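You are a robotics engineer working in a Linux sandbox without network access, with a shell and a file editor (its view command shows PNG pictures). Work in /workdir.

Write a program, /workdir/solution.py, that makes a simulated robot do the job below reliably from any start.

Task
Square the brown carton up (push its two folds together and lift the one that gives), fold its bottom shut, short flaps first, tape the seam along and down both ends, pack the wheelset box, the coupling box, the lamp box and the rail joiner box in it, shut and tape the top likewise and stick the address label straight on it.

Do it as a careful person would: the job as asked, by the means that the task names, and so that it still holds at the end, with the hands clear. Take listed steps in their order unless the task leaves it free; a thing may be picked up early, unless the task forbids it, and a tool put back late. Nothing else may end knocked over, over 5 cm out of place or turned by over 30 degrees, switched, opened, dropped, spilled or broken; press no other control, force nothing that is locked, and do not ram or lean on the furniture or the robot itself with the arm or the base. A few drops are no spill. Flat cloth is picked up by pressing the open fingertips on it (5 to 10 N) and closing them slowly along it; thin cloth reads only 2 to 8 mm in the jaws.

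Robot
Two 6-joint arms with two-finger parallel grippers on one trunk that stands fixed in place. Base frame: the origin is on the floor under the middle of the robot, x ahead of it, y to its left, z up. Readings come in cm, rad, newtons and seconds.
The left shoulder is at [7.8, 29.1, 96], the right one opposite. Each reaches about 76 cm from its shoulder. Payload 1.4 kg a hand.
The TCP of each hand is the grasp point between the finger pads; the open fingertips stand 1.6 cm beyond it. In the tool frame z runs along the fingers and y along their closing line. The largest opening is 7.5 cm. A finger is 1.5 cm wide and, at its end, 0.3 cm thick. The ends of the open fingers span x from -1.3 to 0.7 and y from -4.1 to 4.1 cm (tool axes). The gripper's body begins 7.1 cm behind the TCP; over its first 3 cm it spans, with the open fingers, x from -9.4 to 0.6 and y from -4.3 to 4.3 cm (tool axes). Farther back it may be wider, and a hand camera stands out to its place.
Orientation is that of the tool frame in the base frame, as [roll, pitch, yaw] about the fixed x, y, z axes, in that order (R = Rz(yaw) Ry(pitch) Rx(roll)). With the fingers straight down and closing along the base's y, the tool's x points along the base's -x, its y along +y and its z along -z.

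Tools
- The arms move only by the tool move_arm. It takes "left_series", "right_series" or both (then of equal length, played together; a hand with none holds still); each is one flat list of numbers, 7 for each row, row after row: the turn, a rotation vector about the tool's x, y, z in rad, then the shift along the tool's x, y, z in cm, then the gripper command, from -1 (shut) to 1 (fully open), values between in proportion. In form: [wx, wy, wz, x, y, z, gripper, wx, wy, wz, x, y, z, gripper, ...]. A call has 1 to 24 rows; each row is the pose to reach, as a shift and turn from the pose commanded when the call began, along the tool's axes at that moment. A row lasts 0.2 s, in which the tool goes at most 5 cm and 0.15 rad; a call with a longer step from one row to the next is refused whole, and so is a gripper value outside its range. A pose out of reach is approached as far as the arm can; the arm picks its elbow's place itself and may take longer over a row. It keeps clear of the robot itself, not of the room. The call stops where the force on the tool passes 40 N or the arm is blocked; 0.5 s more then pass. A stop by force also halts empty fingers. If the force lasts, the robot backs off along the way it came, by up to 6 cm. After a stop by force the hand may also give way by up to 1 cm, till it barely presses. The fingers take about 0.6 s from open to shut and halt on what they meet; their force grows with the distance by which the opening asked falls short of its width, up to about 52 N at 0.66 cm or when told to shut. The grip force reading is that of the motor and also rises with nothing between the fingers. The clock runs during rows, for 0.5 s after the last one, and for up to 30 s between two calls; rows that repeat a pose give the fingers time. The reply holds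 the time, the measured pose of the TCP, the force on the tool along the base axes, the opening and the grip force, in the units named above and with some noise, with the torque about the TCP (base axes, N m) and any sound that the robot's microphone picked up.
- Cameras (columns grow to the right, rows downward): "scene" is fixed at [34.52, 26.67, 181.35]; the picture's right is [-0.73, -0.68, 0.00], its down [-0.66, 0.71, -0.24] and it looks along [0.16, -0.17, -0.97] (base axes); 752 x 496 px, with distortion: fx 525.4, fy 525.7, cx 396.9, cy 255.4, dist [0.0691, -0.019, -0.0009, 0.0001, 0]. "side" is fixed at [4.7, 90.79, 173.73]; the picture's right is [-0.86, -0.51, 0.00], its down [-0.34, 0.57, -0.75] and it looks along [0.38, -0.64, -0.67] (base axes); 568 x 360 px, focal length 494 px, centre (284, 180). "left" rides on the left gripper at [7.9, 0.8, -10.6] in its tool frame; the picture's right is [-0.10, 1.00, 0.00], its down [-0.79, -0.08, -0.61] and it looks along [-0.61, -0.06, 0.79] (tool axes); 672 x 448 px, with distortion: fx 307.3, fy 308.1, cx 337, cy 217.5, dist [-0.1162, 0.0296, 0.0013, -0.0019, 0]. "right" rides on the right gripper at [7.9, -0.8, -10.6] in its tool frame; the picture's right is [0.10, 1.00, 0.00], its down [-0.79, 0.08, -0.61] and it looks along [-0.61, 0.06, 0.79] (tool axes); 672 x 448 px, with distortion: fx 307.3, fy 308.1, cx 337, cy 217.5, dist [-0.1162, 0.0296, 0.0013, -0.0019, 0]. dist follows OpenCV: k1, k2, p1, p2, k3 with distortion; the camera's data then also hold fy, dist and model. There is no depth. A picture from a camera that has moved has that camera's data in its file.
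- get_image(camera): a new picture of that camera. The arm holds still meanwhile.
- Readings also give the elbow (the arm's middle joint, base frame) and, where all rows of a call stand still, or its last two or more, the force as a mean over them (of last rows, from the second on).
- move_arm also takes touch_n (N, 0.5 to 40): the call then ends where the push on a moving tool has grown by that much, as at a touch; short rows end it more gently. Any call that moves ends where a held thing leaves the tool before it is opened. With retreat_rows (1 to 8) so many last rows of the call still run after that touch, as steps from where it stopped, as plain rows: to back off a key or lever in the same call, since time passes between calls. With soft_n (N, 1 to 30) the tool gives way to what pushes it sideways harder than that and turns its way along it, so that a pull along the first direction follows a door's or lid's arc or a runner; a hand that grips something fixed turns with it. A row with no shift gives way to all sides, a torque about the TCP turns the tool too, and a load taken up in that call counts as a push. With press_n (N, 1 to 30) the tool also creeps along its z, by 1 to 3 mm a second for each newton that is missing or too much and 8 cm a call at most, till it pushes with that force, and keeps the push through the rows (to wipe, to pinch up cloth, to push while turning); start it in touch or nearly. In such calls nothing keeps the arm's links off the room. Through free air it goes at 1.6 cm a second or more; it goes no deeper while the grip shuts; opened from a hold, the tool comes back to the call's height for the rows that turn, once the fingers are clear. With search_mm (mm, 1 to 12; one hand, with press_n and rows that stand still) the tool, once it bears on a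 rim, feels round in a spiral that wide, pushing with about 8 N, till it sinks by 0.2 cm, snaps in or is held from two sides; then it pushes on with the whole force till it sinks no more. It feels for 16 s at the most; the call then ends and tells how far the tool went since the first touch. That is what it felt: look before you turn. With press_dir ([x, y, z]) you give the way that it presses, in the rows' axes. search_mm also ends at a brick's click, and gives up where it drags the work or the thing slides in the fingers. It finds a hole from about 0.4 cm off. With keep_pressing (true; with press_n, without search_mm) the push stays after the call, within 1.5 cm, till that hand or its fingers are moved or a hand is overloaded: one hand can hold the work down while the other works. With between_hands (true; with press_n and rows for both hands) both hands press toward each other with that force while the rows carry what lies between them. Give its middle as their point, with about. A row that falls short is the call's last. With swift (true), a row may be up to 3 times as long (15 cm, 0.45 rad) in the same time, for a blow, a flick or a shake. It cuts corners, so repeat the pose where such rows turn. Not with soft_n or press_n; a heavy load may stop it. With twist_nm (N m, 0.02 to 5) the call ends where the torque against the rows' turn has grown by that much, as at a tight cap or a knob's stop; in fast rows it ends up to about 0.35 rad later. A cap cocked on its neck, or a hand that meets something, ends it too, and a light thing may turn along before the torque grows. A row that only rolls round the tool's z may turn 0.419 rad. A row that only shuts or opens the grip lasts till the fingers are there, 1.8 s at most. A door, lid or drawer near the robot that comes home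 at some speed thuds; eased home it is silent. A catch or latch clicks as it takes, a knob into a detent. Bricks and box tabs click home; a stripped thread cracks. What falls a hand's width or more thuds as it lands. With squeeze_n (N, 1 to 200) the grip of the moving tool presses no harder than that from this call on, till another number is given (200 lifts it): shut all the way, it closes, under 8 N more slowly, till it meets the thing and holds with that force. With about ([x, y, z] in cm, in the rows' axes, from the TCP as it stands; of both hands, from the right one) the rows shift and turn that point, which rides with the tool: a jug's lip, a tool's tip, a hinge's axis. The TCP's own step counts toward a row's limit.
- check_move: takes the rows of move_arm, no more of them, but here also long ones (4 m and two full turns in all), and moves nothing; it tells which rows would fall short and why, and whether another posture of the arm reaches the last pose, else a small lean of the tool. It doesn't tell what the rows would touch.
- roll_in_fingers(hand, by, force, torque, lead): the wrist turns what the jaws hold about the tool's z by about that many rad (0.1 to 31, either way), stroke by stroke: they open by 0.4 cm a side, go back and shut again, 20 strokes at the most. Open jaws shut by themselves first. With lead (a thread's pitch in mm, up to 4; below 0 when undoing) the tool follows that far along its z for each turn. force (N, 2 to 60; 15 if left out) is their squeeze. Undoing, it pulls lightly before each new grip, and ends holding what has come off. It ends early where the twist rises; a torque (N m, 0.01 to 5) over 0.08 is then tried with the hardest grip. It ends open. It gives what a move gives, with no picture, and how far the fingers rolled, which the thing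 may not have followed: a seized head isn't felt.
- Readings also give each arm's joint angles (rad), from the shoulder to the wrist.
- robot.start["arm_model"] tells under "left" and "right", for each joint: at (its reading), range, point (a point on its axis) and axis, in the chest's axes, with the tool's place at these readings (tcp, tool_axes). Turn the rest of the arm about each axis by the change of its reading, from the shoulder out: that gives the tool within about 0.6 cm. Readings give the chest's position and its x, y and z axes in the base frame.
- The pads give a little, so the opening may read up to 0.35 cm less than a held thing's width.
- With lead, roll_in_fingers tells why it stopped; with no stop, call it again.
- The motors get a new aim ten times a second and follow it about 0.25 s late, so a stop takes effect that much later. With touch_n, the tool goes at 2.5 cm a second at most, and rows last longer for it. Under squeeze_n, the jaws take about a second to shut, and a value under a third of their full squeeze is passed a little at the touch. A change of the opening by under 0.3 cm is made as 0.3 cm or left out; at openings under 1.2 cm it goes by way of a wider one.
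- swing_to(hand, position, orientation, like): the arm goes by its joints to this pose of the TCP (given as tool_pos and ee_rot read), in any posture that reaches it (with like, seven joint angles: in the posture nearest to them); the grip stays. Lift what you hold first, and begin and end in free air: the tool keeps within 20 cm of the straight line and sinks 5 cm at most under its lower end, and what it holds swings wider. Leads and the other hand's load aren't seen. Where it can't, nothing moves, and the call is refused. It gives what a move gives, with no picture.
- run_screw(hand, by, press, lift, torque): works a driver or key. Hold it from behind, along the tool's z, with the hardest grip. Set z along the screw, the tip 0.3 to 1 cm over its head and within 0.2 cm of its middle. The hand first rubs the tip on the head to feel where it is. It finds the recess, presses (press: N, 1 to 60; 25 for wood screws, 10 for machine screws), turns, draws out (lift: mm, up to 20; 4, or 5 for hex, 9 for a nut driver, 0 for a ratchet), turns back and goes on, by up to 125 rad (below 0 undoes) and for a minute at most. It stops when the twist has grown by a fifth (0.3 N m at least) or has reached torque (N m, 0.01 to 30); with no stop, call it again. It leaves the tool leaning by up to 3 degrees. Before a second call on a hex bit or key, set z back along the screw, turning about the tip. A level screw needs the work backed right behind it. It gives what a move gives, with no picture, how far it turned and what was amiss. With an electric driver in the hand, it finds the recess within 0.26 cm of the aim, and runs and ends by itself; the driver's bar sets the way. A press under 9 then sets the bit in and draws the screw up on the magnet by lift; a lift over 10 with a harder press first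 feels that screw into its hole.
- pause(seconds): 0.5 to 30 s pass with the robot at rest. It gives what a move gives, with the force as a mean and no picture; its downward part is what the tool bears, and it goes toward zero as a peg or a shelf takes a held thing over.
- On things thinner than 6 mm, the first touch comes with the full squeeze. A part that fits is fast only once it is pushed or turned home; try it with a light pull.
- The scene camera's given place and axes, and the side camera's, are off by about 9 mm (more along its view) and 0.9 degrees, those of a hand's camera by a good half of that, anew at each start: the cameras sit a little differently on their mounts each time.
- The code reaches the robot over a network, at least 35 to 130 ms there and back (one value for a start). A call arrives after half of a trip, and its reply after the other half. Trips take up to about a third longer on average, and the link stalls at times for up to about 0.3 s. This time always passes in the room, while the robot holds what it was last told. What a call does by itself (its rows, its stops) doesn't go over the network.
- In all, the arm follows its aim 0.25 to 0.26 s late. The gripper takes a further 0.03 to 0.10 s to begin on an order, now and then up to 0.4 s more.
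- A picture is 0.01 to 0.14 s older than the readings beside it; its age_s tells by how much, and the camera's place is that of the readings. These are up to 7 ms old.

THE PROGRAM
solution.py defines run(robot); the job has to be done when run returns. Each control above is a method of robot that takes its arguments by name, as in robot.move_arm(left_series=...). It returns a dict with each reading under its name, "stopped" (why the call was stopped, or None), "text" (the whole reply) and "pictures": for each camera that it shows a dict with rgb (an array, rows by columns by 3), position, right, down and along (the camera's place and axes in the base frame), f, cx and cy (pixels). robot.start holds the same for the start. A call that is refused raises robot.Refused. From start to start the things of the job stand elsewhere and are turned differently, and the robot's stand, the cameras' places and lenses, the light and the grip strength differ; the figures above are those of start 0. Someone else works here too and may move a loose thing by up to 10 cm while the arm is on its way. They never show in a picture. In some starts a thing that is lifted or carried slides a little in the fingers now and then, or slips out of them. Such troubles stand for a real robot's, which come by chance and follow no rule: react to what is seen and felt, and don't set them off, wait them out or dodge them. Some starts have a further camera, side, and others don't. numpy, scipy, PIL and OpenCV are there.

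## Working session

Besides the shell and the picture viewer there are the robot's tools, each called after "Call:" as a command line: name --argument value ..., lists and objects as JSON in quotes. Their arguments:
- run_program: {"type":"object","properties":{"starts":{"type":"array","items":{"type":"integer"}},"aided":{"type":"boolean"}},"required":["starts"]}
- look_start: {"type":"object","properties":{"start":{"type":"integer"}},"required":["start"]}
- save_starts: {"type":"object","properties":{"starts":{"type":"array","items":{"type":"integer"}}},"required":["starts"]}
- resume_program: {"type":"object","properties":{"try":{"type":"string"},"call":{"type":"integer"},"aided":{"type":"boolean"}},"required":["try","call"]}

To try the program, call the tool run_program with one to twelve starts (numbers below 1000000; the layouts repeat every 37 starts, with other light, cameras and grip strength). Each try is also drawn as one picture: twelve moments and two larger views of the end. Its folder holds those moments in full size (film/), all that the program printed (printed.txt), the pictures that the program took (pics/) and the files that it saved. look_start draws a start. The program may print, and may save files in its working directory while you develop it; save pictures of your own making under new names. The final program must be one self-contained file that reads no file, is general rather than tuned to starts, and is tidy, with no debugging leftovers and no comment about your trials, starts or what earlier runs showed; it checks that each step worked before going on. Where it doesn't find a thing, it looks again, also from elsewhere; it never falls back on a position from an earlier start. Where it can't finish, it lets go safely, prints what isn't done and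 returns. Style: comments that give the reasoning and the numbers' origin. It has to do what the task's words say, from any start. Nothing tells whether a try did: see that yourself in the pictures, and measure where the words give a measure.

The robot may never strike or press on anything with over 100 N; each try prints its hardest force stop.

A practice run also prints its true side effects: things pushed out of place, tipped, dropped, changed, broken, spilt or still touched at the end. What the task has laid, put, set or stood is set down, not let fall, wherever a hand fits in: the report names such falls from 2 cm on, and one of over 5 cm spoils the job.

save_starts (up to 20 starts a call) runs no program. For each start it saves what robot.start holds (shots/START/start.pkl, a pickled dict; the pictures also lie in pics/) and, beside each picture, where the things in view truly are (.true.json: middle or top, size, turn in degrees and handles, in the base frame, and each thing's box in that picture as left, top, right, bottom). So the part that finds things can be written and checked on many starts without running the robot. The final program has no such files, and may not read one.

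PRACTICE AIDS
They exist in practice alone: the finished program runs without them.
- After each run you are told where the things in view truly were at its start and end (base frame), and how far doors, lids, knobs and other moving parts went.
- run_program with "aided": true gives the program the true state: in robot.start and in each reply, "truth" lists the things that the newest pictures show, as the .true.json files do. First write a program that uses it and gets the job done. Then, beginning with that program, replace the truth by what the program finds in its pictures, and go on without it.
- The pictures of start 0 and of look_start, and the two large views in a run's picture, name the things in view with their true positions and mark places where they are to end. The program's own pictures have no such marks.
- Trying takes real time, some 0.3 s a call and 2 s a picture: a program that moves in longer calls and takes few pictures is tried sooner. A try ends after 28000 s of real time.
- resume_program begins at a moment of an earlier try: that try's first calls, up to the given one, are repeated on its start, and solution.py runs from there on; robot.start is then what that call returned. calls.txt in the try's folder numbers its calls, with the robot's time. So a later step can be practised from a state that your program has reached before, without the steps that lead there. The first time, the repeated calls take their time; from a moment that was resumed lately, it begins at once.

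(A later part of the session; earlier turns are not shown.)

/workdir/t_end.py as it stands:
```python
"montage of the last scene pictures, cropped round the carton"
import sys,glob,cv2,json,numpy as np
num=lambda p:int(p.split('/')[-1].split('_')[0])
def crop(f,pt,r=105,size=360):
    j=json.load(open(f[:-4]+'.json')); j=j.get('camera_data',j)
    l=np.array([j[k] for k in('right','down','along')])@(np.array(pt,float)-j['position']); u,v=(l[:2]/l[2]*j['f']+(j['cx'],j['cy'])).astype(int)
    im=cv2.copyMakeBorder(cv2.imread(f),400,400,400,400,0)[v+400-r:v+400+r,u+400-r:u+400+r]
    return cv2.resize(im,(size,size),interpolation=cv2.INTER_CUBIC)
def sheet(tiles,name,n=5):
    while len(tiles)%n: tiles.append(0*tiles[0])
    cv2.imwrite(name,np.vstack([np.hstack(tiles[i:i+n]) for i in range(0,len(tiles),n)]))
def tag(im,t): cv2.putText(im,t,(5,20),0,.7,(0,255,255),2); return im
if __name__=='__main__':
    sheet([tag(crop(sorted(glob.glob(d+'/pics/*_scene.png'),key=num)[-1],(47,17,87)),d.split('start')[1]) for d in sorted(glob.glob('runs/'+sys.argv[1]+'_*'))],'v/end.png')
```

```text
truly, at the start (base frame, cm): brown carton middle [47.4, 10.0, 80.2], turned -84.0 degrees; wheelset box middle [45.0, -22.7, 83.1], turned 0.0 degrees; brown carton inside top [43.4, 9.6, 87.6], turned -84.0 degrees; coupling box middle [44.9, -32.1, 82.6], turned 2.0 degrees; lamp box middle [55.3, -22.7, 82.8], turned -2.0 degrees; rail joiner box middle [55.0, -32.1, 82.7], turned -2.0 degrees; address label middle [67.0, -27.5, 88.9], turned -90.0 degrees; brown carton left bottom flap middle [39.2, 12.4, 80.8], turned to 0.0 degrees (shut 90.0, open 0.0); brown carton front bottom flap middle [39.2, 9.1, 80.2], turned to 0.0 degrees (shut 90.0, open 0.0); brown carton back bottom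 flap middle [40.7, -5.3, 81.1], turned to 0.0 degrees (shut 90.0, open 0.0); brown carton left wall middle [47.0, 13.2, 80.8], turned to 2.0 degrees (shut 90.0, open 0.0); brown carton right bottom flap middle [41.4, -8.5, 80.4], turned to -0.0 degrees (shut 90.0, open 0.0); brown carton back wall middle [48.9, -4.4, 81.1], turned to 178.0 degrees (shut 90.0, open 0.0); brown carton right wall middle [49.3, -7.7, 80.4], turned to 2.0 degrees (shut 90.0, open 0.0); brown carton left top flap middle [54.9, 14.1, 80.8], turned to 0.0 degrees (shut 90.0, open 0.0); brown carton front top flap middle [55.6, 10.9, 80.2], turned to 0.0 degrees (shut 90.0, open 0.0)
truly, at the end (base frame, cm): brown carton middle [54.1, 11.5, 84.7], turned -110.0 degrees; wheelset box middle [52.1, 17.0, 82.4], turned 73.0 degrees; brown carton inside top [47.1, 14.1, 80.8], turned -110.0 degrees; coupling box middle [48.5, 7.6, 81.9], turned 71.0 degrees; lamp box middle [46.9, 18.9, 82.1], turned 70.0 degrees; rail joiner box middle [43.4, 9.5, 82.0], turned 72.0 degrees; address label middle [44.6, 15.3, 89.5], turned -19.0 degrees; red tape gun middle [53.9, 35.6, 82.9], turned 0.0 degrees; brown carton left wall middle [50.8, 24.1, 84.7], turned to 89.8 degrees (shut 90.0, open 0.0); brown carton left top flap middle [49.5, 20.6, 88.9], turned to 89.9 degrees (shut 90.0, open 0.0); ballast bowl middle [-2.0, 77.0, 83.4], turned -90.0 degrees; brown carton back wall middle [40.1, 16.6, 84.7], turned to 90.2 degrees (shut 90.0, open 0.0); brown carton back top flap middle [43.6, 15.3, 89.3], turned to 90.2 degrees (shut 90.0, open 0.0); spares board middle [55.9, -27.5, 80.7], turned -90.0 degrees
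truly, parts that move: brown carton left bottom flap turns from 90 (shut) to 0 (open) degrees: 0 at the start, 0 to 136.1 on the way, 89.7 at the end; brown carton front bottom flap turns from 90 (shut) to 0 (open) degrees: 0 at the start, -2.9 to 90.3 on the way, 90 at the end; brown carton back bottom flap turns from 90 (shut) to 0 (open) degrees: 0 at the start, -0.3 to 90.3 on the way, 90 at the end; brown carton left wall turns from 90 (shut) to 0 (open) degrees: 2 at the start, 2 to 135 on the way, 89.8 at the end; brown carton right bottom flap turns from 90 (shut) to 0 (open) degrees: -0 at the start, -1.1 to 135.7 on the way, 89.7 at the end; brown carton back wall turns from 90 (shut) to 0 (open) degrees: 178 at the start, 45 to 178 on the way, 90.2 at the end; brown carton right wall turns from 90 (shut) to 0 (open) degrees: 2 at the start, 2 to 90.9 on the way, 89.8 at the end; brown carton left top flap turns from 90 (shut) to 0 (open) degrees: 0 at the start, 0 to 129.9 on the way, 89.9 at the end
Once more, since a move was stopped: stopped in row 6 (left hand): the held thing left the tool; .
Once more, since the gun has slid in the fingers.
The carton is packed, taped and labelled.

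start 1026: the program ran to its end; ended at 1323 s after 612 calls; force stops 0; side effects: none; picture: runs/106_start1026/film.png
truly, at the start (base frame, cm): brown carton middle [49.9, 22.5, 80.2], turned -95.0 degrees; wheelset box middle [45.0, -12.7, 83.1], turned 0.0 degrees; brown carton inside top [46.0, 22.9, 87.6], turned -95.0 degrees; coupling box middle [44.9, -22.1, 82.6], turned 2.0 degrees; lamp box middle [55.3, -12.7, 82.8], turned -2.0 degrees; rail joiner box middle [55.0, -22.1, 82.7], turned -2.0 degrees; address label middle [67.0, -17.5, 88.9], turned -90.0 degrees; spares board middle [56.0, -17.5, 80.7], turned -90.0 degrees; brown carton back bottom flap middle [40.5, 8.8, 81.1], turned to 0.0 degrees (shut 90.0, open 0.0); brown carton front bottom flap middle [41.7, 23.2, 80.2], turned to 0.0 degrees (shut 90.0, open 0.0); brown carton right bottom flap middle [40.6, 5.5, 80.4], turned to -0.0 degrees (shut 90.0, open 0.0); brown carton left bottom flap middle [42.4, 26.4, 80.8], turned to 0.0 degrees (shut 90.0, open 0.0); brown carton back wall middle [48.7, 8.1, 81.1], turned to 178.0 degrees (shut 90.0, open 0.0); brown carton right wall middle [48.4, 4.8, 80.4], turned to 2.0 degrees (shut 90.0, open 0.0); brown carton left wall middle [50.2, 25.8, 80.8], turned to 2.0 degrees (shut 90.0, open 0.0); label feeder middle [69.6, -17.5, 85.1], turned -90.0 degrees
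truly, at the end (base frame, cm): brown carton middle [53.6, 11.5, 84.7], turned -112.0 degrees; wheelset box middle [51.5, 17.5, 82.4], turned 69.0 degrees; brown carton inside top [46.8, 14.2, 80.8], turned -112.0 degrees; coupling box middle [47.8, 8.3, 81.9], turned 70.0 degrees; lamp box middle [46.5, 19.2, 82.1], turned 69.0 degrees; rail joiner box middle [42.6, 10.1, 82.0], turned 69.0 degrees; address label middle [44.4, 15.3, 89.5], turned -22.0 degrees; red tape gun middle [51.9, 47.5, 82.9], turned 2.0 degrees; brown carton left wall middle [50.7, 24.1, 84.7], turned to 89.8 degrees (shut 90.0, open 0.0); brown carton left top flap middle [49.3, 20.7, 88.9], turned to 89.8 degrees (shut 90.0, open 0.0); brown carton back wall middle [39.8, 16.9, 84.7], turned to 90.2 degrees (shut 90.0, open 0.0); brown carton back top flap middle [43.3, 15.6, 89.3], turned to 90.1 degrees (shut 90.0, open 0.0); brown carton left bottom flap middle [49.3, 20.7, 80.5], turned to 89.7 degrees (shut 90.0, open 0.0)
truly, parts that move: brown carton back bottom flap turns from 90 (shut) to 0 (open) degrees: 0 at the start, -0.4 to 90.3 on the way, 90 at the end; brown carton front bottom flap turns from 90 (shut) to 0 (open) degrees: 0 at the start, -0.8 to 90.3 on the way, 90 at the end; brown carton right bottom flap turns from 90 (shut) to 0 (open) degrees: -0 at the start, -1.3 to 135.9 on the way, 89.7 at the end; brown carton left bottom flap turns from 90 (shut) to 0 (open) degrees: 0 at the start, 0 to 136.4 on the way, 89.7 at the end; brown carton back wall turns from 90 (shut) to 0 (open) degrees: 178 at the start, 45 to 178 on the way, 90.2 at the end; brown carton right wall turns from 90 (shut) to 0 (open) degrees: 2 at the start, 2 to 135 on the way, 89.8 at the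 end; brown carton left wall turns from 90 (shut) to 0 (open) degrees: 2 at the start, 2 to 135 on the way, 89.8 at the end; brown carton right top flap turns from 90 (shut) to 0 (open) degrees: -0 at the start, -0.5 to 136.2 on the way, 89.9 at the end
The carton is packed, taped and labelled.

start 1027: the program ran to its end; ended at 1320 s after 630 calls; force stops 0; side effects: none; picture: runs/106_start1027/film.png
truly, at the start (base frame, cm): brown carton middle [48.7, 25.8, 80.2], turned -80.0 degrees; wheelset box middle [50.0, -7.7, 83.1], turned 0.0 degrees; brown carton inside top [44.8, 25.1, 87.6], turned -80.0 degrees; coupling box middle [49.9, -17.1, 82.6], turned 2.0 degrees; lamp box middle [60.3, -7.7, 82.8], turned -2.0 degrees; rail joiner box middle [60.0, -17.1, 82.7], turned -2.0 degrees; address label middle [72.0, -12.5, 88.9], turned -90.0 degrees; brown carton back bottom flap middle [43.0, 10.1, 81.1], turned to 0.0 degrees (shut 90.0, open 0.0); brown carton front bottom flap middle [40.5, 24.4, 80.2], turned to 0.0 degrees (shut 90.0, open 0.0); brown carton left bottom flap middle [40.4, 27.7, 80.8], turned to 0.0 degrees (shut 90.0, open 0.0); brown carton right bottom flap middle [43.9, 6.9, 80.4], turned to -0.0 degrees (shut 90.0, open 0.0); spares board middle [61.0, -12.5, 80.7], turned -90.0 degrees; brown carton back wall middle [51.1, 11.5, 81.1], turned to 178.0 degrees (shut 90.0, open 0.0); brown carton left wall middle [48.1, 29.0, 80.8], turned to 2.0 degrees (shut 90.0, open 0.0); brown carton right wall middle [51.7, 8.3, 80.4], turned to 2.0 degrees (shut 90.0, open 0.0); brown carton back top flap middle [59.2, 12.9, 81.1], turned to 0.0 degrees (shut 90.0, open 0.0)
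truly, at the end (base frame, cm): brown carton middle [54.9, 10.9, 84.7], turned -113.0 degrees; wheelset box middle [52.8, 16.8, 82.4], turned 68.0 degrees; brown carton inside top [48.1, 13.8, 80.8], turned -113.0 degrees; coupling box middle [49.7, 8.6, 81.9], turned -113.0 degrees; lamp box middle [48.0, 19.0, 82.1], turned 68.0 degrees; rail joiner box middle [44.4, 10.6, 82.0], turned -112.0 degrees; address label middle [46.0, 14.8, 89.5], turned -24.0 degrees; red tape gun middle [54.8, 49.4, 82.9], turned 3.0 degrees; brown carton left wall middle [52.3, 23.7, 84.7], turned to 89.9 degrees (shut 90.0, open 0.0); brown carton left top flap middle [50.8, 20.3, 88.9], turned to 89.9 degrees (shut 90.0, open 0.0); brown carton back wall middle [41.2, 16.7, 84.7], turned to 90.1 degrees (shut 90.0, open 0.0); brown carton back top flap middle [44.6, 15.3, 89.3], turned to 90.2 degrees (shut 90.0, open 0.0)
truly, parts that move: brown carton back bottom flap turns from 90 (shut) to 0 (open) degrees: 0 at the start, -0.8 to 90.3 on the way, 90 at the end; brown carton front bottom flap turns from 90 (shut) to 0 (open) degrees: 0 at the start, -0.2 to 90.3 on the way, 90 at the end; brown carton left bottom flap turns from 90 (shut) to 0 (open) degrees: 0 at the start, -0.9 to 135.4 on the way, 89.7 at the end; brown carton right bottom flap turns from 90 (shut) to 0 (open) degrees: -0 at the start, -0.7 to 136 on the way, 89.7 at the end; brown carton back wall turns from 90 (shut) to 0 (open) degrees: 178 at the start, 45 to 178 on the way, 90.1 at the end; brown carton left wall turns from 90 (shut) to 0 (open) degrees: 2 at the start, 2 to 135 on the way, 89.9 at the end; brown carton right wall turns from 90 (shut) to 0 (open) degrees: 2 at the start, 2 to 135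 on the way, 89.9 at the end; brown carton back top flap turns from 90 (shut) to 0 (open) degrees: 0 at the start, 0 to 90.3 on the way, 90.2 at the end
Once more, since a move was stopped: stopped in row 4 (right hand): the held thing left the tool;.
The carton is packed, taped and labelled.

start 1028: the program ran to its end; ended at 1454 s after 665 calls; force stops 0; side effects: none; picture: runs/106_start1028/film.png
truly, at the start (base frame, cm): brown carton middle [50.0, 12.7, 80.2], turned -91.0 degrees; wheelset box middle [45.0, -17.7, 83.1], turned 0.0 degrees; brown carton inside top [46.0, 12.7, 87.6], turned -91.0 degrees; coupling box middle [44.9, -27.1, 82.6], turned 2.0 degrees; lamp box middle [55.3, -17.7, 82.8], turned -2.0 degrees; rail joiner box middle [55.0, -27.1, 82.7], turned -2.0 degrees; address label middle [67.0, -22.5, 88.9], turned -90.0 degrees; brown carton left bottom flap middle [42.2, 16.1, 80.8], turned to 0.0 degrees (shut 90.0, open 0.0); brown carton front bottom flap middle [41.7, 12.8, 80.2], turned to 0.0 degrees (shut 90.0, open 0.0); brown carton left wall middle [50.0, 15.9, 80.8], turned to 2.0 degrees (shut 90.0, open 0.0); red tape gun middle [51.6, 41.4, 82.9], turned -7.0 degrees; brown carton left top flap middle [57.9, 15.8, 80.8], turned to 0.0 degrees (shut 90.0, open 0.0); brown carton front top flap middle [58.2, 12.5, 80.2], turned to 0.0 degrees (shut 90.0, open 0.0); brown carton back bottom flap middle [41.4, -1.7, 81.1], turned to 0.0 degrees (shut 90.0, open 0.0); brown carton right bottom flap middle [41.7, -4.9, 80.4], turned to -0.0 degrees (shut 90.0, open 0.0); brown carton back wall middle [49.7, -1.8, 81.1], turned to 178.0 degrees (shut 90.0, open 0.0)
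truly, at the end (base frame, cm): brown carton middle [53.0, 9.9, 84.7], turned -112.0 degrees; wheelset box middle [51.2, 15.8, 82.4], turned 69.0 degrees; brown carton inside top [46.1, 12.6, 80.8], turned -112.0 degrees; coupling box middle [47.0, 7.0, 81.9], turned 70.0 degrees; lamp box middle [45.7, 17.9, 82.1], turned 69.0 degrees; rail joiner box middle [42.1, 8.7, 82.0], turned 70.0 degrees; address label middle [43.9, 13.6, 89.5], turned -22.0 degrees; red tape gun middle [51.4, 41.7, 82.9], turned -6.0 degrees; brown carton left wall middle [50.0, 22.6, 84.7], turned to 89.9 degrees (shut 90.0, open 0.0); brown carton left top flap middle [48.6, 19.1, 88.9], turned to 89.9 degrees (shut 90.0, open 0.0); brown carton back wall middle [39.1, 15.3, 84.7], turned to 90.1 degrees (shut 90.0, open 0.0); brown carton back top flap middle [42.6, 14.0, 89.3], turned to 90.2 degrees (shut 90.0, open 0.0); ballast bowl middle [-2.0, 82.0, 83.4], turned -90.0 degrees
truly, parts that move: brown carton left bottom flap turns from 90 (shut) to 0 (open) degrees: 0 at the start, 0 to 137.1 on the way, 89.7 at the end; brown carton front bottom flap turns from 90 (shut) to 0 (open) degrees: 0 at the start, -0.6 to 90.3 on the way, 90 at the end; brown carton left wall turns from 90 (shut) to 0 (open) degrees: 2 at the start, 2 to 135 on the way, 89.9 at the end; brown carton left top flap turns from 90 (shut) to 0 (open) degrees: 0 at the start, 0 to 129.8 on the way, 89.9 at the end; brown carton front top flap turns from 90 (shut) to 0 (open) degrees: 0 at the start, -0.1 to 90.3 on the way, 90.2 at the end; brown carton back bottom flap turns from 90 (shut) to 0 (open) degrees: 0 at the start, 0 to 90.3 on the way, 90 at the end; brown carton right bottom flap turns from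 90 (shut) to 0 (open) degrees: -0 at the start, -0.4 to 136.1 on the way, 89.7 at the end; brown carton back wall turns from 90 (shut) to 0 (open) degrees: 178 at the start, 45 to 178 on the way, 90.1 at the end
Once more, since a move was stopped: stopped in row 11 (left hand): the held thing left the tool;.
The carton is packed, taped and labelled.

start 1029: the program ran to its end; ended at 1683 s after 769 calls; force stops 0; side effects: none; picture: runs/106_start1029/film.png
truly, at the start (base frame, cm): brown carton middle [45.5, 17.5, 80.2], turned -86.0 degrees; wheelset box middle [40.0, -12.7, 83.1], turned 0.0 degrees; brown carton inside top [41.6, 17.3, 87.6], turned -86.0 degrees; coupling box middle [39.9, -22.1, 82.6], turned 2.0 degrees; lamp box middle [50.3, -12.7, 82.8], turned -2.0 degrees; rail joiner box middle [50.0, -22.1, 82.7], turned -2.0 degrees; address label middle [62.0, -17.5, 88.9], turned -90.0 degrees; spares board middle [51.0, -17.5, 80.7], turned -90.0 degrees; brown carton front bottom flap middle [37.3, 16.9, 80.2], turned to 0.0 degrees (shut 90.0, open 0.0); brown carton left bottom flap middle [37.4, 20.2, 80.8], turned to 0.0 degrees (shut 90.0, open 0.0); brown carton back bottom flap middle [38.3, 2.5, 81.1], turned to 0.0 degrees (shut 90.0, open 0.0); label feeder middle [64.6, -17.5, 85.1], turned -90.0 degrees; brown carton left wall middle [45.3, 20.8, 80.8], turned to 2.0 degrees (shut 90.0, open 0.0); brown carton back wall middle [46.6, 3.1, 81.1], turned to 178.0 degrees (shut 90.0, open 0.0); brown carton back top flap middle [54.8, 3.7, 81.1], turned to 0.0 degrees (shut 90.0, open 0.0); brown carton left top flap middle [53.1, 21.4, 80.8], turned to 0.0 degrees (shut 90.0, open 0.0)
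truly, at the end (base frame, cm): brown carton middle [54.7, 12.6, 84.7], turned -112.0 degrees; wheelset box middle [52.8, 18.3, 82.4], turned 69.0 degrees; brown carton inside top [47.9, 15.4, 80.8], turned -112.0 degrees; coupling box middle [48.9, 9.1, 81.9], turned 70.0 degrees; lamp box middle [47.5, 20.3, 82.1], turned 69.0 degrees; rail joiner box middle [43.9, 10.9, 82.0], turned 69.0 degrees; address label middle [44.7, 16.4, 89.5], turned -22.0 degrees; red tape gun middle [47.0, 46.7, 82.9], turned -7.0 degrees; brown carton left wall middle [51.8, 25.3, 84.7], turned to 89.8 degrees (shut 90.0, open 0.0); brown carton left top flap middle [50.4, 21.8, 88.9], turned to 89.9 degrees (shut 90.0, open 0.0); brown carton back wall middle [40.9, 18.1, 84.7], turned to 90.2 degrees (shut 90.0, open 0.0); brown carton back top flap middle [44.4, 16.7, 89.3], turned to 90.2 degrees (shut 90.0, open 0.0); brown carton left bottom flap middle [50.4, 21.8, 80.5], turned to 89.7 degrees (shut 90.0, open 0.0)
truly, parts that move: brown carton front bottom flap turns from 90 (shut) to 0 (open) degrees: 0 at the start, -2.1 to 90.3 on the way, 90 at the end; brown carton left bottom flap turns from 90 (shut) to 0 (open) degrees: 0 at the start, -0.3 to 136.2 on the way, 89.7 at the end; brown carton back bottom flap turns from 90 (shut) to 0 (open) degrees: 0 at the start, -0.6 to 90.3 on the way, 90 at the end; brown carton left wall turns from 90 (shut) to 0 (open) degrees: 2 at the start, 2 to 135 on the way, 89.8 at the end; brown carton back wall turns from 90 (shut) to 0 (open) degrees: 178 at the start, 45 to 178 on the way, 90.2 at the end; brown carton back top flap turns from 90 (shut) to 0 (open) degrees: 0 at the start, -0.3 to 90.3 on the way, 90.2 at the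 end; brown carton left top flap turns from 90 (shut) to 0 (open) degrees: 0 at the start, 0 to 129.8 on the way, 89.9 at the end; brown carton front top flap turns from 90 (shut) to 0 (open) degrees: 0 at the start, -0.1 to 90.3 on the way, 90.2 at the end
Once more, since a move was stopped: stopped in row 14 (left hand): the held thing left the tool;.
Once more, since nothing was felt where it should be.
The carton is packed, taped and labelled.

start 1031: the program ran to its end; ended at 1528 s after 696 calls; force stops 0; side effects: none; picture: runs/106_start1031/film.png
truly, at the start (base frame, cm): brown carton middle [43.0, 15.5, 80.2], turned -90.0 degrees; wheelset box middle [40.0, -17.7, 83.1], turned 0.0 degrees; brown carton inside top [39.0, 15.5, 87.6], turned -90.0 degrees; coupling box middle [39.9, -27.1, 82.6], turned 2.0 degrees; lamp box middle [50.3, -17.7, 82.8], turned -2.0 degrees; rail joiner box middle [50.0, -27.1, 82.7], turned -2.0 degrees; address label middle [62.0, -22.5, 88.9], turned -90.0 degrees; brown carton left bottom flap middle [35.1, 18.8, 80.8], turned to 0.0 degrees (shut 90.0, open 0.0); brown carton front bottom flap middle [34.7, 15.5, 80.2], turned to 0.0 degrees (shut 90.0, open 0.0); brown carton left wall middle [43.0, 18.8, 80.8], turned to 2.0 degrees (shut 90.0, open 0.0); red tape gun middle [46.0, 37.5, 82.9], turned 0.0 degrees; brown carton left top flap middle [50.9, 18.8, 80.8], turned to 0.0 degrees (shut 90.0, open 0.0); brown carton front top flap middle [51.3, 15.5, 80.2], turned to 0.0 degrees (shut 90.0, open 0.0); brown carton back bottom flap middle [34.7, 1.0, 81.1], turned to 0.0 degrees (shut 90.0, open 0.0); brown carton back wall middle [43.0, 1.0, 81.1], turned to 178.0 degrees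 (shut 90.0, open 0.0); brown carton right bottom flap middle [35.1, -2.3, 80.4], turned to -0.0 degrees (shut 90.0, open 0.0)
truly, at the end (base frame, cm): brown carton middle [54.8, 10.7, 84.7], turned -113.0 degrees; wheelset box middle [52.6, 16.6, 82.4], turned 67.0 degrees; brown carton inside top [48.0, 13.6, 80.8], turned -113.0 degrees; coupling box middle [48.5, 7.6, 81.9], turned 68.0 degrees; lamp box middle [47.4, 18.7, 82.1], turned 67.0 degrees; rail joiner box middle [43.7, 9.4, 82.0], turned 68.0 degrees; address label middle [45.9, 14.4, 89.5], turned -23.0 degrees; red tape gun middle [45.7, 37.5, 82.9], turned 1.0 degrees; brown carton left wall middle [52.1, 23.5, 84.7], turned to 89.8 degrees (shut 90.0, open 0.0); brown carton left top flap middle [50.7, 20.1, 88.9], turned to 89.8 degrees (shut 90.0, open 0.0); brown carton back wall middle [41.1, 16.5, 84.7], turned to 90.2 degrees (shut 90.0, open 0.0); brown carton back top flap middle [44.5, 15.1, 89.3], turned to 90.2 degrees (shut 90.0, open 0.0); spares board middle [51.0, -22.5, 80.7], turned -90.0 degrees
truly, parts that move: brown carton left bottom flap turns from 90 (shut) to 0 (open) degrees: 0 at the start, -0.5 to 136.2 on the way, 89.7 at the end; brown carton front bottom flap turns from 90 (shut) to 0 (open) degrees: 0 at the start, -0.1 to 90.3 on the way, 90 at the end; brown carton left wall turns from 90 (shut) to 0 (open) degrees: 2 at the start, 2 to 135 on the way, 89.8 at the end; brown carton left top flap turns from 90 (shut) to 0 (open) degrees: 0 at the start, 0 to 129.8 on the way, 89.8 at the end; brown carton front top flap turns from 90 (shut) to 0 (open) degrees: 0 at the start, -1.4 to 90.3 on the way, 90.2 at the end; brown carton back bottom flap turns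 from 90 (shut) to 0 (open) degrees: 0 at the start, -0.3 to 90.3 on the way, 90 at the end; brown carton back wall turns from 90 (shut) to 0 (open) degrees: 178 at the start, 45 to 178 on the way, 90.2 at the end; brown carton right bottom flap turns from 90 (shut) to 0 (open) degrees: -0 at the start, -1.1 to 135.9 on the way, 89.7 at the end
Once more, since a move was stopped: stopped in row 17 (right hand): the held thing left the tool.
Once more, since a move was stopped: stopped in row 17 (right hand): the held thing left the tool.
The carton is packed, taped and labelled.

start 1032: the program ran to its end; ended at 1299 s after 612 calls; force stops 0; side effects: none; picture: runs/106_start1032/film.png
truly, at the start (base frame, cm): wheelset box middle [45.0, -7.7, 83.1], turned 0.0 degrees; brown carton inside top [44.0, 25.5, 87.6], turned -90.0 degrees; coupling box middle [44.9, -17.1, 82.6], turned 2.0 degrees; lamp box middle [55.3, -7.7, 82.8], turned -2.0 degrees; rail joiner box middle [55.0, -17.1, 82.7], turned -2.0 degrees; address label middle [67.0, -12.5, 88.9], turned -90.0 degrees; brown carton left bottom flap middle [40.1, 28.8, 80.8], turned to 0.0 degrees (shut 90.0, open 0.0); brown carton front bottom flap middle [39.7, 25.5, 80.2], turned to 0.0 degrees (shut 90.0, open 0.0); spares board middle [56.0, -12.5, 80.7], turned -90.0 degrees; brown carton back bottom flap middle [39.7, 11.0, 81.1], turned to 0.0 degrees (shut 90.0, open 0.0); brown carton left wall middle [48.0, 28.8, 80.8], turned to 2.0 degrees (shut 90.0, open 0.0); brown carton back wall middle [48.0, 11.0, 81.1], turned to 178.0 degrees (shut 90.0, open 0.0); brown carton left top flap middle [55.9, 28.8, 80.8], turned to 0.0 degrees (shut 90.0, open 0.0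); brown carton front top flap middle [56.3, 25.5, 80.2], turned to 0.0 degrees (shut 90.0, open 0.0); brown carton back top flap middle [56.3, 11.0, 81.1], turned to 0.0 degrees (shut 90.0, open 0.0); label feeder middle [69.6, -12.5, 85.1], turned -90.0 degrees
truly, at the end (base frame, cm): brown carton middle [54.9, 11.3, 84.7], turned -113.0 degrees; wheelset box middle [52.6, 17.3, 82.4], turned 68.0 degrees; coupling box middle [48.6, 7.8, 81.9], turned 66.0 degrees; lamp box middle [47.9, 19.2, 82.1], turned 65.0 degrees; rail joiner box middle [43.9, 10.2, 82.0], turned 66.0 degrees; address label middle [45.7, 14.8, 89.5], turned -24.0 degrees; red tape gun middle [51.1, 47.6, 82.9], turned 1.0 degrees; brown carton left wall middle [52.2, 24.0, 84.7], turned to 89.8 degrees (shut 90.0, open 0.0); brown carton left top flap middle [50.8, 20.6, 88.9], turned to 89.9 degrees (shut 90.0, open 0.0); brown carton back wall middle [41.2, 17.1, 84.7], turned to 90.2 degrees (shut 90.0, open 0.0); brown carton back top flap middle [44.6, 15.7, 89.3], turned to 90.2 degrees (shut 90.0, open 0.0)
truly, parts that move: brown carton left bottom flap turns from 90 (shut) to 0 (open) degrees: 0 at the start, -1 to 137 on the way, 89.7 at the end; brown carton front bottom flap turns from 90 (shut) to 0 (open) degrees: 0 at the start, -2.2 to 90.3 on the way, 90 at the end; brown carton back bottom flap turns from 90 (shut) to 0 (open) degrees: 0 at the start, -0.8 to 90.3 on the way, 90 at the end; brown carton left wall turns from 90 (shut) to 0 (open) degrees: 2 at the start, 2 to 135 on the way, 89.8 at the end; brown carton back wall turns from 90 (shut) to 0 (open) degrees: 178 at the start, 45 to 178 on the way, 90.2 at the end; brown carton left top flap turns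 from 90 (shut) to 0 (open) degrees: 0 at the start, 0 to 129.8 on the way, 89.9 at the end; brown carton front top flap turns from 90 (shut) to 0 (open) degrees: 0 at the start, -1.2 to 90.3 on the way, 90.2 at the end; brown carton back top flap turns from 90 (shut) to 0 (open) degrees: 0 at the start, -2.5 to 90.3 on the way, 90.2 at the end
The carton is packed, taped and labelled.

start 1034: the program ran to its end; ended at 1595 s after 706 calls; force stops 0; side effects: none; picture: runs/106_start1034/film.png
truly, at the start (base frame, cm): brown carton middle [43.0, 15.5, 80.2], turned -90.0 degrees; wheelset box middle [40.0, -17.7, 83.1], turned 0.0 degrees; brown carton inside top [39.0, 15.5, 87.6], turned -90.0 degrees; coupling box middle [39.9, -27.1, 82.6], turned 2.0 degrees; lamp box middle [50.3, -17.7, 82.8], turned -2.0 degrees; rail joiner box middle [50.0, -27.1, 82.7], turned -2.0 degrees; address label middle [62.0, -22.5, 88.9], turned -90.0 degrees; brown carton left bottom flap middle [35.1, 18.8, 80.8], turned to 0.0 degrees (shut 90.0, open 0.0); brown carton front bottom flap middle [34.7, 15.5, 80.2], turned to 0.0 degrees (shut 90.0, open 0.0); brown carton left wall middle [43.0, 18.8, 80.8], turned to 2.0 degrees (shut 90.0, open 0.0); red tape gun middle [45.9, 37.5, 82.9], turned 0.0 degrees; brown carton left top flap middle [50.9, 18.8, 80.8], turned to 0.0 degrees (shut 90.0, open 0.0); brown carton front top flap middle [51.3, 15.5, 80.2], turned to 0.0 degrees (shut 90.0, open 0.0); brown carton back bottom flap middle [34.7, 1.0, 81.1], turned to 0.0 degrees (shut 90.0, open 0.0); brown carton back wall middle [43.0, 1.0, 81.1], turned to 178.0 degrees (shut 90.0, open 0.0); brown carton right bottom flap middle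 [35.1, -2.3, 80.4], turned to -0.0 degrees (shut 90.0, open 0.0)
truly, at the end (base frame, cm): brown carton middle [53.6, 11.3, 84.7], turned -112.0 degrees; wheelset box middle [51.7, 17.1, 82.4], turned 69.0 degrees; brown carton inside top [46.7, 14.1, 80.8], turned -112.0 degrees; coupling box middle [47.9, 8.1, 81.9], turned 68.0 degrees; lamp box middle [46.5, 19.3, 82.1], turned 68.0 degrees; rail joiner box middle [42.7, 10.0, 82.0], turned 69.0 degrees; address label middle [44.2, 15.4, 89.5], turned -22.0 degrees; red tape gun middle [46.1, 38.2, 82.9], turned 1.0 degrees; brown carton left wall middle [50.7, 23.9, 84.7], turned to 89.8 degrees (shut 90.0, open 0.0); brown carton left top flap middle [49.3, 20.5, 88.9], turned to 89.9 degrees (shut 90.0, open 0.0); brown carton back wall middle [39.8, 16.8, 84.7], turned to 90.2 degrees (shut 90.0, open 0.0); brown carton back top flap middle [43.2, 15.4, 89.3], turned to 90.2 degrees (shut 90.0, open 0.0); spares board middle [50.9, -22.5, 80.7], turned -90.0 degrees; brown carton left bottom flap middle [49.3, 20.5, 80.5], turned to 89.7 degrees (shut 90.0, open 0.0)
truly, parts that move: brown carton left bottom flap turns from 90 (shut) to 0 (open) degrees: 0 at the start, -0.1 to 136.3 on the way, 89.7 at the end; brown carton front bottom flap turns from 90 (shut) to 0 (open) degrees: 0 at the start, -1.1 to 90.3 on the way, 90 at the end; brown carton left wall turns from 90 (shut) to 0 (open) degrees: 2 at the start, 2 to 135 on the way, 89.8 at the end; brown carton left top flap turns from 90 (shut) to 0 (open) degrees: 0 at the start, 0 to 129.8 on the way, 89.9 at the end; brown carton front top flap turns from 90 (shut) to 0 (open) degrees: 0 at the start, 0 to 90.3 on the way, 90.2 at the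 end; brown carton back bottom flap turns from 90 (shut) to 0 (open) degrees: 0 at the start, -0.3 to 90.3 on the way, 90 at the end; brown carton back wall turns from 90 (shut) to 0 (open) degrees: 178 at the start, 45 to 178 on the way, 90.2 at the end; brown carton right bottom flap turns from 90 (shut) to 0 (open) degrees: -0 at the start, -0.6 to 136.2 on the way, 89.7 at the end
Once more, since a move was stopped: stopped in row 11 (left hand): the held thing left the tool;.
Once more, since a move was stopped: stopped in row 4 (right hand): the held thing left the tool;.
Once more, since a move was stopped: stopped in row 4 (right hand): the held thing left the tool;.
The carton is packed, taped and labelled.

start 1035: the program ran to its end; ended at 369 s after 187 calls; force stops 0; side effects: none; picture: runs/106_start1035/film.png
truly, at the start (base frame, cm): wheelset box middle [45.0, -7.7, 83.1], turned 0.0 degrees; brown carton inside top [44.0, 25.5, 87.6], turned -90.0 degrees; coupling box middle [44.9, -17.1, 82.6], turned 2.0 degrees; lamp box middle [55.3, -7.7, 82.8], turned -2.0 degrees; rail joiner box middle [55.0, -17.1, 82.7], turned -2.0 degrees; address label middle [67.0, -12.5, 88.9], turned -90.0 degrees; brown carton front bottom flap middle [39.7, 25.5, 80.2], turned to 0.0 degrees (shut 90.0, open 0.0); brown carton left bottom flap middle [40.1, 28.8, 80.8], turned to 0.0 degrees (shut 90.0, open 0.0); spares board middle [56.0, -12.5, 80.7], turned -90.0 degrees; brown carton back bottom flap middle [39.7, 11.0, 81.1], turned to 0.0 degrees (shut 90.0, open 0.0); brown carton left wall middle [48.0, 28.8, 80.8], turned to 2.0 degrees (shut 90.0, open 0.0); brown carton right bottom flap middle [40.1, 7.7, 80.4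], turned to -0.0 degrees (shut 90.0, open 0.0); brown carton back wall middle [48.0, 11.0, 81.1], turned to 178.0 degrees (shut 90.0, open 0.0); brown carton right wall middle [48.0, 7.7, 80.4], turned to 2.0 degrees (shut 90.0, open 0.0); brown carton left top flap middle [55.9, 28.8, 80.8], turned to 0.0 degrees (shut 90.0, open 0.0); brown carton front top flap middle [56.3, 25.5, 80.2], turned to 0.0 degrees (shut 90.0, open 0.0)
truly, at the end (base frame, cm): brown carton middle [51.4, 29.8, 80.2], turned -96.0 degrees; wheelset box middle [45.0, -7.8, 83.1], turned 0.0 degrees; brown carton inside top [47.4, 30.2, 87.6], turned -96.0 degrees; coupling box middle [44.9, -17.1, 82.6], turned 2.0 degrees; lamp box middle [55.3, -7.7, 82.8], turned -2.0 degrees; rail joiner box middle [55.0, -17.1, 82.7], turned -2.0 degrees; address label middle [67.0, -12.5, 88.9], turned -90.0 degrees; red tape gun middle [42.5, 58.9, 82.9], turned 96.0 degrees; brown carton left bottom flap middle [43.9, 34.1, 82.6], turned to 0.0 degrees (shut 90.0, open 0.0); brown carton front bottom flap middle [43.2, 30.6, 80.2], turned to 0.1 degrees (shut 90.0, open 0.0); brown carton left wall middle [51.7, 33.4, 82.6], turned to 16.3 degrees (shut 90.0, open 0.0); brown carton left top flap middle [59.6, 32.6, 82.6], turned to 0.0 degrees (shut 90.0, open 0.0); brown carton back bottom flap middle [41.8, 16.7, 84.6], turned to 0.0 degrees (shut 90.0, open 0.0)
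truly, parts that move: brown carton front bottom flap turns from 90 (shut) to 0 (open) degrees: 0 at the start, 0 to 0.1 on the way, 0.1 at the end; brown carton left bottom flap turns from 90 (shut) to 0 (open) degrees: 0 at the start, 0 to 0 on the way, 0 at the end; brown carton back bottom flap turns from 90 (shut) to 0 (open) degrees: 0 at the start, 0 to 0 on the way, 0 at the end; brown carton left wall turns from 90 (shut) to 0 (open) degrees: 2 at the start, 2 to 90.8 on the way, 16.3 at the end; brown carton right bottom flap turns from 90 (shut) to 0 (open) degrees: -0 at the start, -0 to -0 on the way, 0 at the end; brown carton back wall turns from 90 (shut) to 0 (open) degrees: 178 at the start, 89.2 to 178 on the way, 163.7 at the end; brown carton right wall turns from 90 (shut) to 0 (open) degrees: 2 at the start, 2 to 90.8 on the way, 16.3 at the end; brown carton left top flap turns from 90 (shut) to 0 (open) degrees: 0 at the start, 0 to 0 on the way, 0 at the end
Once more, since the carton doesn't stay square.
Once more, since nothing was felt where it should be.
Once more, since nothing was felt where it should be.
Once more, since nothing was felt where it should be.
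Once more, since nothing was felt where it should be.
Once more, since nothing was felt where it should be.
Stopped, since nothing was felt where it should be. Not done: square the carton up; stand the carton bottom up; fold the short flaps of the bottom; fold the long flaps of the bottom; tape the bottom; turn the carton over; pack the wheelset box; pack the coupling box; pack the lamp box; pack the rail joiner box; fold the short flaps of the top; fold the long flaps of the top; tape the top; put the tape gun back; stick the label on.
```

```bash
cd /workdir; ls; ls runs | tail -30; cat runs/106_start1035/printed.txt | head -60
```

```text
__pycache__
aik.py
blind.cnt
build.py
ck
ckl.py
core.py
core_old.py
crop.py
d0.txt
d1.txt
dev.py
dry0.txt
dry1.txt
e.py
e1.py
e2.py
ed.py
fake.py
fitk.py
geo.py
gt.pkl
kin.py
last.sh
layouts.pkl
lib.py
model.pkl
mont.py
p1.py
p2.py
p3.py
p4.py
p5.py
pics
plan.py
r1.py
reach1.py
reach2.py
reach3.py
reach4.py
reach5.py
runs
s1.py
s2.py
s3.py
s4.py
s5.py
s6.py
shots
solution.py
solution_dev.py
src
src_083
src_092
src_098
src_102
src_105
src_bak_ctx7
start0
states
steps.py
t1.py
t_1006.py
t_1006b.py
t_1006c.py
t_ba.py
t_ba2.py
t_ba3.py
t_bar.py
t_bc.py
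t_blind.py
t_body.py
t_body2.py
t_bs.py
t_bs2.py
t_bx.py
t_cal.py
t_cal2.py
t_cal3.py
t_cf.py
t_cf2.py
t_cf3.py
t_cf4.py
t_col.py
t_db.py
t_dbg.py
t_depth.py
t_dist.py
t_draw.py
t_end.py
t_end2.py
t_far.py
t_fetch.py
t_fetch2.py
t_find.py
t_fl.py
t_flat.py
t_go.py
t_go2.py
t_go3.py
t_gt.py
t_gt2.py
t_hand.py
t_hv.py
t_lab.py
t_lab2.py
t_lay.py
t_lim.py
t_map.py
t_mem.py
t_mid.py
t_mv.py
t_ov.py
t_park.py
t_path.py
t_pb.py
t_pk.py
t_pk2.py
t_pose.py
t_pose2.py
t_pose3.py
t_r1.py
t_rect.py
t_rev.py
t_rf.py
t_rf2.py
t_rf3.py
t_rip.py
t_rip2.py
t_rol.py
t_scan.py
t_seq.py
t_sf.py
t_sh.py
t_sh2.py
t_show.py
t_side.py
t_slip.py
t_snap.py
t_static.py
t_su.py
t_tab.py
t_w.py
t_x.py
tab.py
tab2.py
tab3.py
tab4.py
tops.py
tr.py
util.py
v
vis.py
x1.py
x10.py
x2.py
x3.py
x4.py
x5.py
x6.py
x7.py
x8.py
x9.py
102_start1008
102_start1009
103_start1003
103_start1006
104_start20
104_start3
105_start1010
105_start1011
105_start1012
105_start1013
105_start1014
105_start1015
105_start1016
105_start1017
105_start1018
105_start1019
105_start1020
105_start1021
106_start1022
106_start1023
106_start1024
106_start1025
106_start1026
106_start1027
106_start1028
106_start1029
106_start1031
106_start1032
106_start1034
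106_start1035
Once more, since the carton doesn't stay square.
Once more, since nothing was felt where it should be.
Once more, since nothing was felt where it should be.
Once more, since nothing was felt where it should be.
Once more, since nothing was felt where it should be.
Once more, since nothing was felt where it should be.
Stopped, since nothing was felt where it should be. Not done: square the carton up; stand the carton bottom up; fold the short flaps of the bottom; fold the long flaps of the bottom; tape the bottom; turn the carton over; pack the wheelset box; pack the coupling box; pack the lamp box; pack the rail joiner box; fold the short flaps of the top; fold the long flaps of the top; tape the top; put the tape gun back; stick the label on.
```

```bash
cd /workdir; cat t_seq.py; cat t_end2.py; cat t_mid.py; ls runs/106_start1035 runs/106_start1035/pics; wc src/*.py
```

```text
"all scene pictures of a try between two picture numbers"
from t_end import *
d='runs/'+sys.argv[1]; a,b=map(int,sys.argv[2:4]); r=int(sys.argv[4]) if len(sys.argv)>4 else 170
fs=[f for f in sorted(glob.glob(d+'/pics/*_scene.png'),key=num) if a<=num(f)<=b]
sheet([tag(crop(f,(50,16,84),r,230),str(num(f))) for f in fs[:40]],'v/g.png',8); print(len(fs))
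from t_end import *
ds=sorted(glob.glob('runs/'+sys.argv[1]+'_*'))
sheet([tag(crop(sorted(glob.glob(d+'/pics/*_scene.png'),key=num)[-1],(47,16,87),95,380),d.split('start')[1]) for d in ds],'v/end.png',4)
"bottom seam and contents of each try of a run"
from t_end import *
A,B=[],[]
for d in sorted(glob.glob('runs/'+sys.argv[1]+'_*')):
    pics=[f for f in sorted(glob.glob(d+'/pics/*.png'),key=num) if num(f)>0]; k=0; ev=[]
    for l in open(d+'/calls.txt'):
        w=l.split()
        if w[3]=='get_image': ev.append((float(w[1]),pics[k])); k+=1
        elif w[3]=='pause': ev.append((float(w[1]),None))
    P=[t for t,f in ev if f is None]; gaps=[i for i in range(1,len(P)) if P[i]-P[i-1]>150]
    before=lambda t,n:[f for u,f in ev if f and u<t and 'scene' in f][-n]
    last_left=lambda t:[u for u,f in ev if f and u<t and 'left' in f][-1]
    after=lambda t:[f for u,f in ev if f and u>t and 'scene' in f][0]
    A.append(tag(crop(before(P[gaps[0]],2),(47,16,92),90,300),d.split('start')[1]))
    B.append(tag(crop(after(last_left(P[gaps[-1]])),(47,26,84),90,300),d.split('start')[1]))
sheet(A+B,'v/mid.png',6)
runs/106_start1035:
calls.txt
film
film.png
pics
printed.txt
solution.py

runs/106_start1035/pics:
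000_left.json
000_left.png
000_right.json
000_right.png
000_scene.json
000_scene.png
000_side.json
000_side.png
003_scene.json
003_scene.png
007_scene.json
007_scene.png
010_scene.json
010_scene.png
013_scene.json
013_scene.png
017_left.json
017_left.png
018_right.json
018_right.png
022_left.json
022_left.png
023_right.json
023_right.png
027_left.json
027_left.png
028_right.json
028_right.png
031_left.json
031_left.png
032_right.json
032_right.png
038_left.json
038_left.png
049_scene.json
049_scene.png
054_scene.json
054_scene.png
058_scene.json
058_scene.png
072_scene.json
072_scene.png
076_scene.json
076_scene.png
081_scene.json
081_scene.png
085_scene.json
085_scene.png
114_scene.json
114_scene.png
120_scene.json
120_scene.png
136_scene.json
136_scene.png
152_scene.json
152_scene.png
168_scene.json
168_scene.png
184_scene.json
184_scene.png
200_scene.json
200_scene.png
   144    613   4526 src/a_base.py
   174   1369   9446 src/b_arm.py
   283   1647  13898 src/c_rig.py
   423   2984  22868 src/d_vision.py
   121    730   6317 src/e_calib.py
   150   1146   7977 src/e_gun.py
  1438   9227  76159 src/f_job.py
  2733  17716 141191 total
```

```bash
cd /workdir; python3 t_seq.py 106_start1035 40 200 130; python3 t_end2.py 106; cat runs/106_start1035/calls.txt | cut -c1-220 | sed -n 30,190p
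```

```text
14
30 66.5 s move_arm
31 68.7 s move_arm
32 68.9 s get_image
33 71.0 s move_arm
34 72.6 s move_arm
35 76.5 s move_arm
36 78.1 s move_arm
37 79.4 s move_arm
38 84.1 s move_arm
39 88.8 s move_arm
40 88.9 s get_image
41 93.9 s move_arm
42 96.6 s move_arm
43 101.2 s move_arm
44 101.3 s get_image
45 106.4 s move_arm
46 111.1 s move_arm
47 111.2 s get_image
48 113.3 s move_arm
49 114.2 s move_arm
50 115.2 s move_arm
51 116.1 s move_arm
52 118.3 s move_arm
53 120.4 s move_arm
54 122.4 s move_arm
55 125.9 s move_arm
56 129.5 s move_arm
57 133.8 s move_arm
58 133.9 s get_image
59 137.9 s move_arm
60 142.3 s move_arm
61 142.4 s get_image
62 147.3 s move_arm
63 150.0 s move_arm
64 154.6 s move_arm
65 154.7 s get_image
66 159.1 s move_arm
67 163.7 s move_arm
68 163.8 s get_image
69 166.1 s move_arm
70 166.9 s move_arm
71 168.0 s move_arm
72 168.8 s move_arm
73 171.1 s move_arm
74 172.9 s move_arm
75 174.8 s move_arm
76 176.0 s move_arm
77 178.1 s move_arm
78 181.6 s move_arm
79 183.7 s move_arm
80 184.7 s move_arm
81 189.0 s move_arm
82 190.2 s move_arm
83 191.1 s move_arm
84 191.9 s move_arm
85 192.9 s move_arm
86 194.4 s move_arm
87 198.4 s move_arm
88 209.0 s pause
89 213.4 s move_arm
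90 216.2 s move_arm
91 221.0 s move_arm
92 221.1 s get_image
93 223.9 s move_arm
94 225.8 s move_arm
95 227.7 s move_arm
96 228.7 s move_arm
97 229.8 s move_arm
98 229.9 s get_image
99 236.0 s move_arm
100 237.2 s move_arm
101 238.1 s move_arm
102 238.9 s move_arm
103 239.8 s move_arm
104 240.7 s move_arm
105 241.5 s move_arm
106 242.4 s move_arm
107 243.3 s move_arm
108 244.5 s move_arm
109 246.6 s move_arm
110 248.4 s move_arm
111 252.0 s move_arm
112 253.1 s move_arm
113 253.2 s get_image
114 259.4 s move_arm
115 260.7 s move_arm
116 261.6 s move_arm
117 262.4 s move_arm
118 263.2 s move_arm
119 264.1 s move_arm
120 264.9 s move_arm
121 265.8 s move_arm
122 266.6 s move_arm
123 267.9 s move_arm
124 269.9 s move_arm
125 271.8 s move_arm
126 275.6 s move_arm
127 276.9 s move_arm
128 277.0 s get_image
129 283.2 s move_arm
130 284.4 s move_arm
131 285.3 s move_arm
132 286.1 s move_arm
133 287.0 s move_arm
134 287.8 s move_arm
135 288.8 s move_arm
136 289.6 s move_arm
137 290.5 s move_arm
138 291.7 s move_arm
139 293.9 s move_arm
140 295.7 s move_arm
141 299.5 s move_arm
142 300.6 s move_arm
143 300.7 s get_image
144 306.8 s move_arm
145 308.0 s move_arm
146 308.8 s move_arm
147 309.6 s move_arm
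148 310.5 s move_arm
149 311.4 s move_arm
150 312.2 s move_arm
151 313.1 s move_arm
152 313.9 s move_arm
153 315.2 s move_arm
154 317.2 s move_arm
155 319.1 s move_arm
156 322.4 s move_arm
157 323.4 s move_arm
158 323.6 s get_image
159 329.7 s move_arm
160 331.0 s move_arm
161 331.8 s move_arm
162 332.7 s move_arm
163 333.5 s move_arm
164 334.3 s move_arm
165 335.2 s move_arm
166 336.1 s move_arm
167 336.9 s move_arm
168 338.2 s move_arm
169 340.2 s move_arm
170 342.1 s move_arm
171 345.4 s move_arm
172 346.4 s move_arm
173 346.5 s get_image
174 352.5 s move_arm
175 353.7 s move_arm
176 354.6 s move_arm
177 355.4 s move_arm
178 356.2 s move_arm
179 357.1 s move_arm
180 357.9 s move_arm
181 358.8 s move_arm
182 359.6 s move_arm
183 360.9 s move_arm
184 362.9 s move_arm
185 364.8 s move_arm
186 368.1 s move_arm
187 369.1 s move_arm
```

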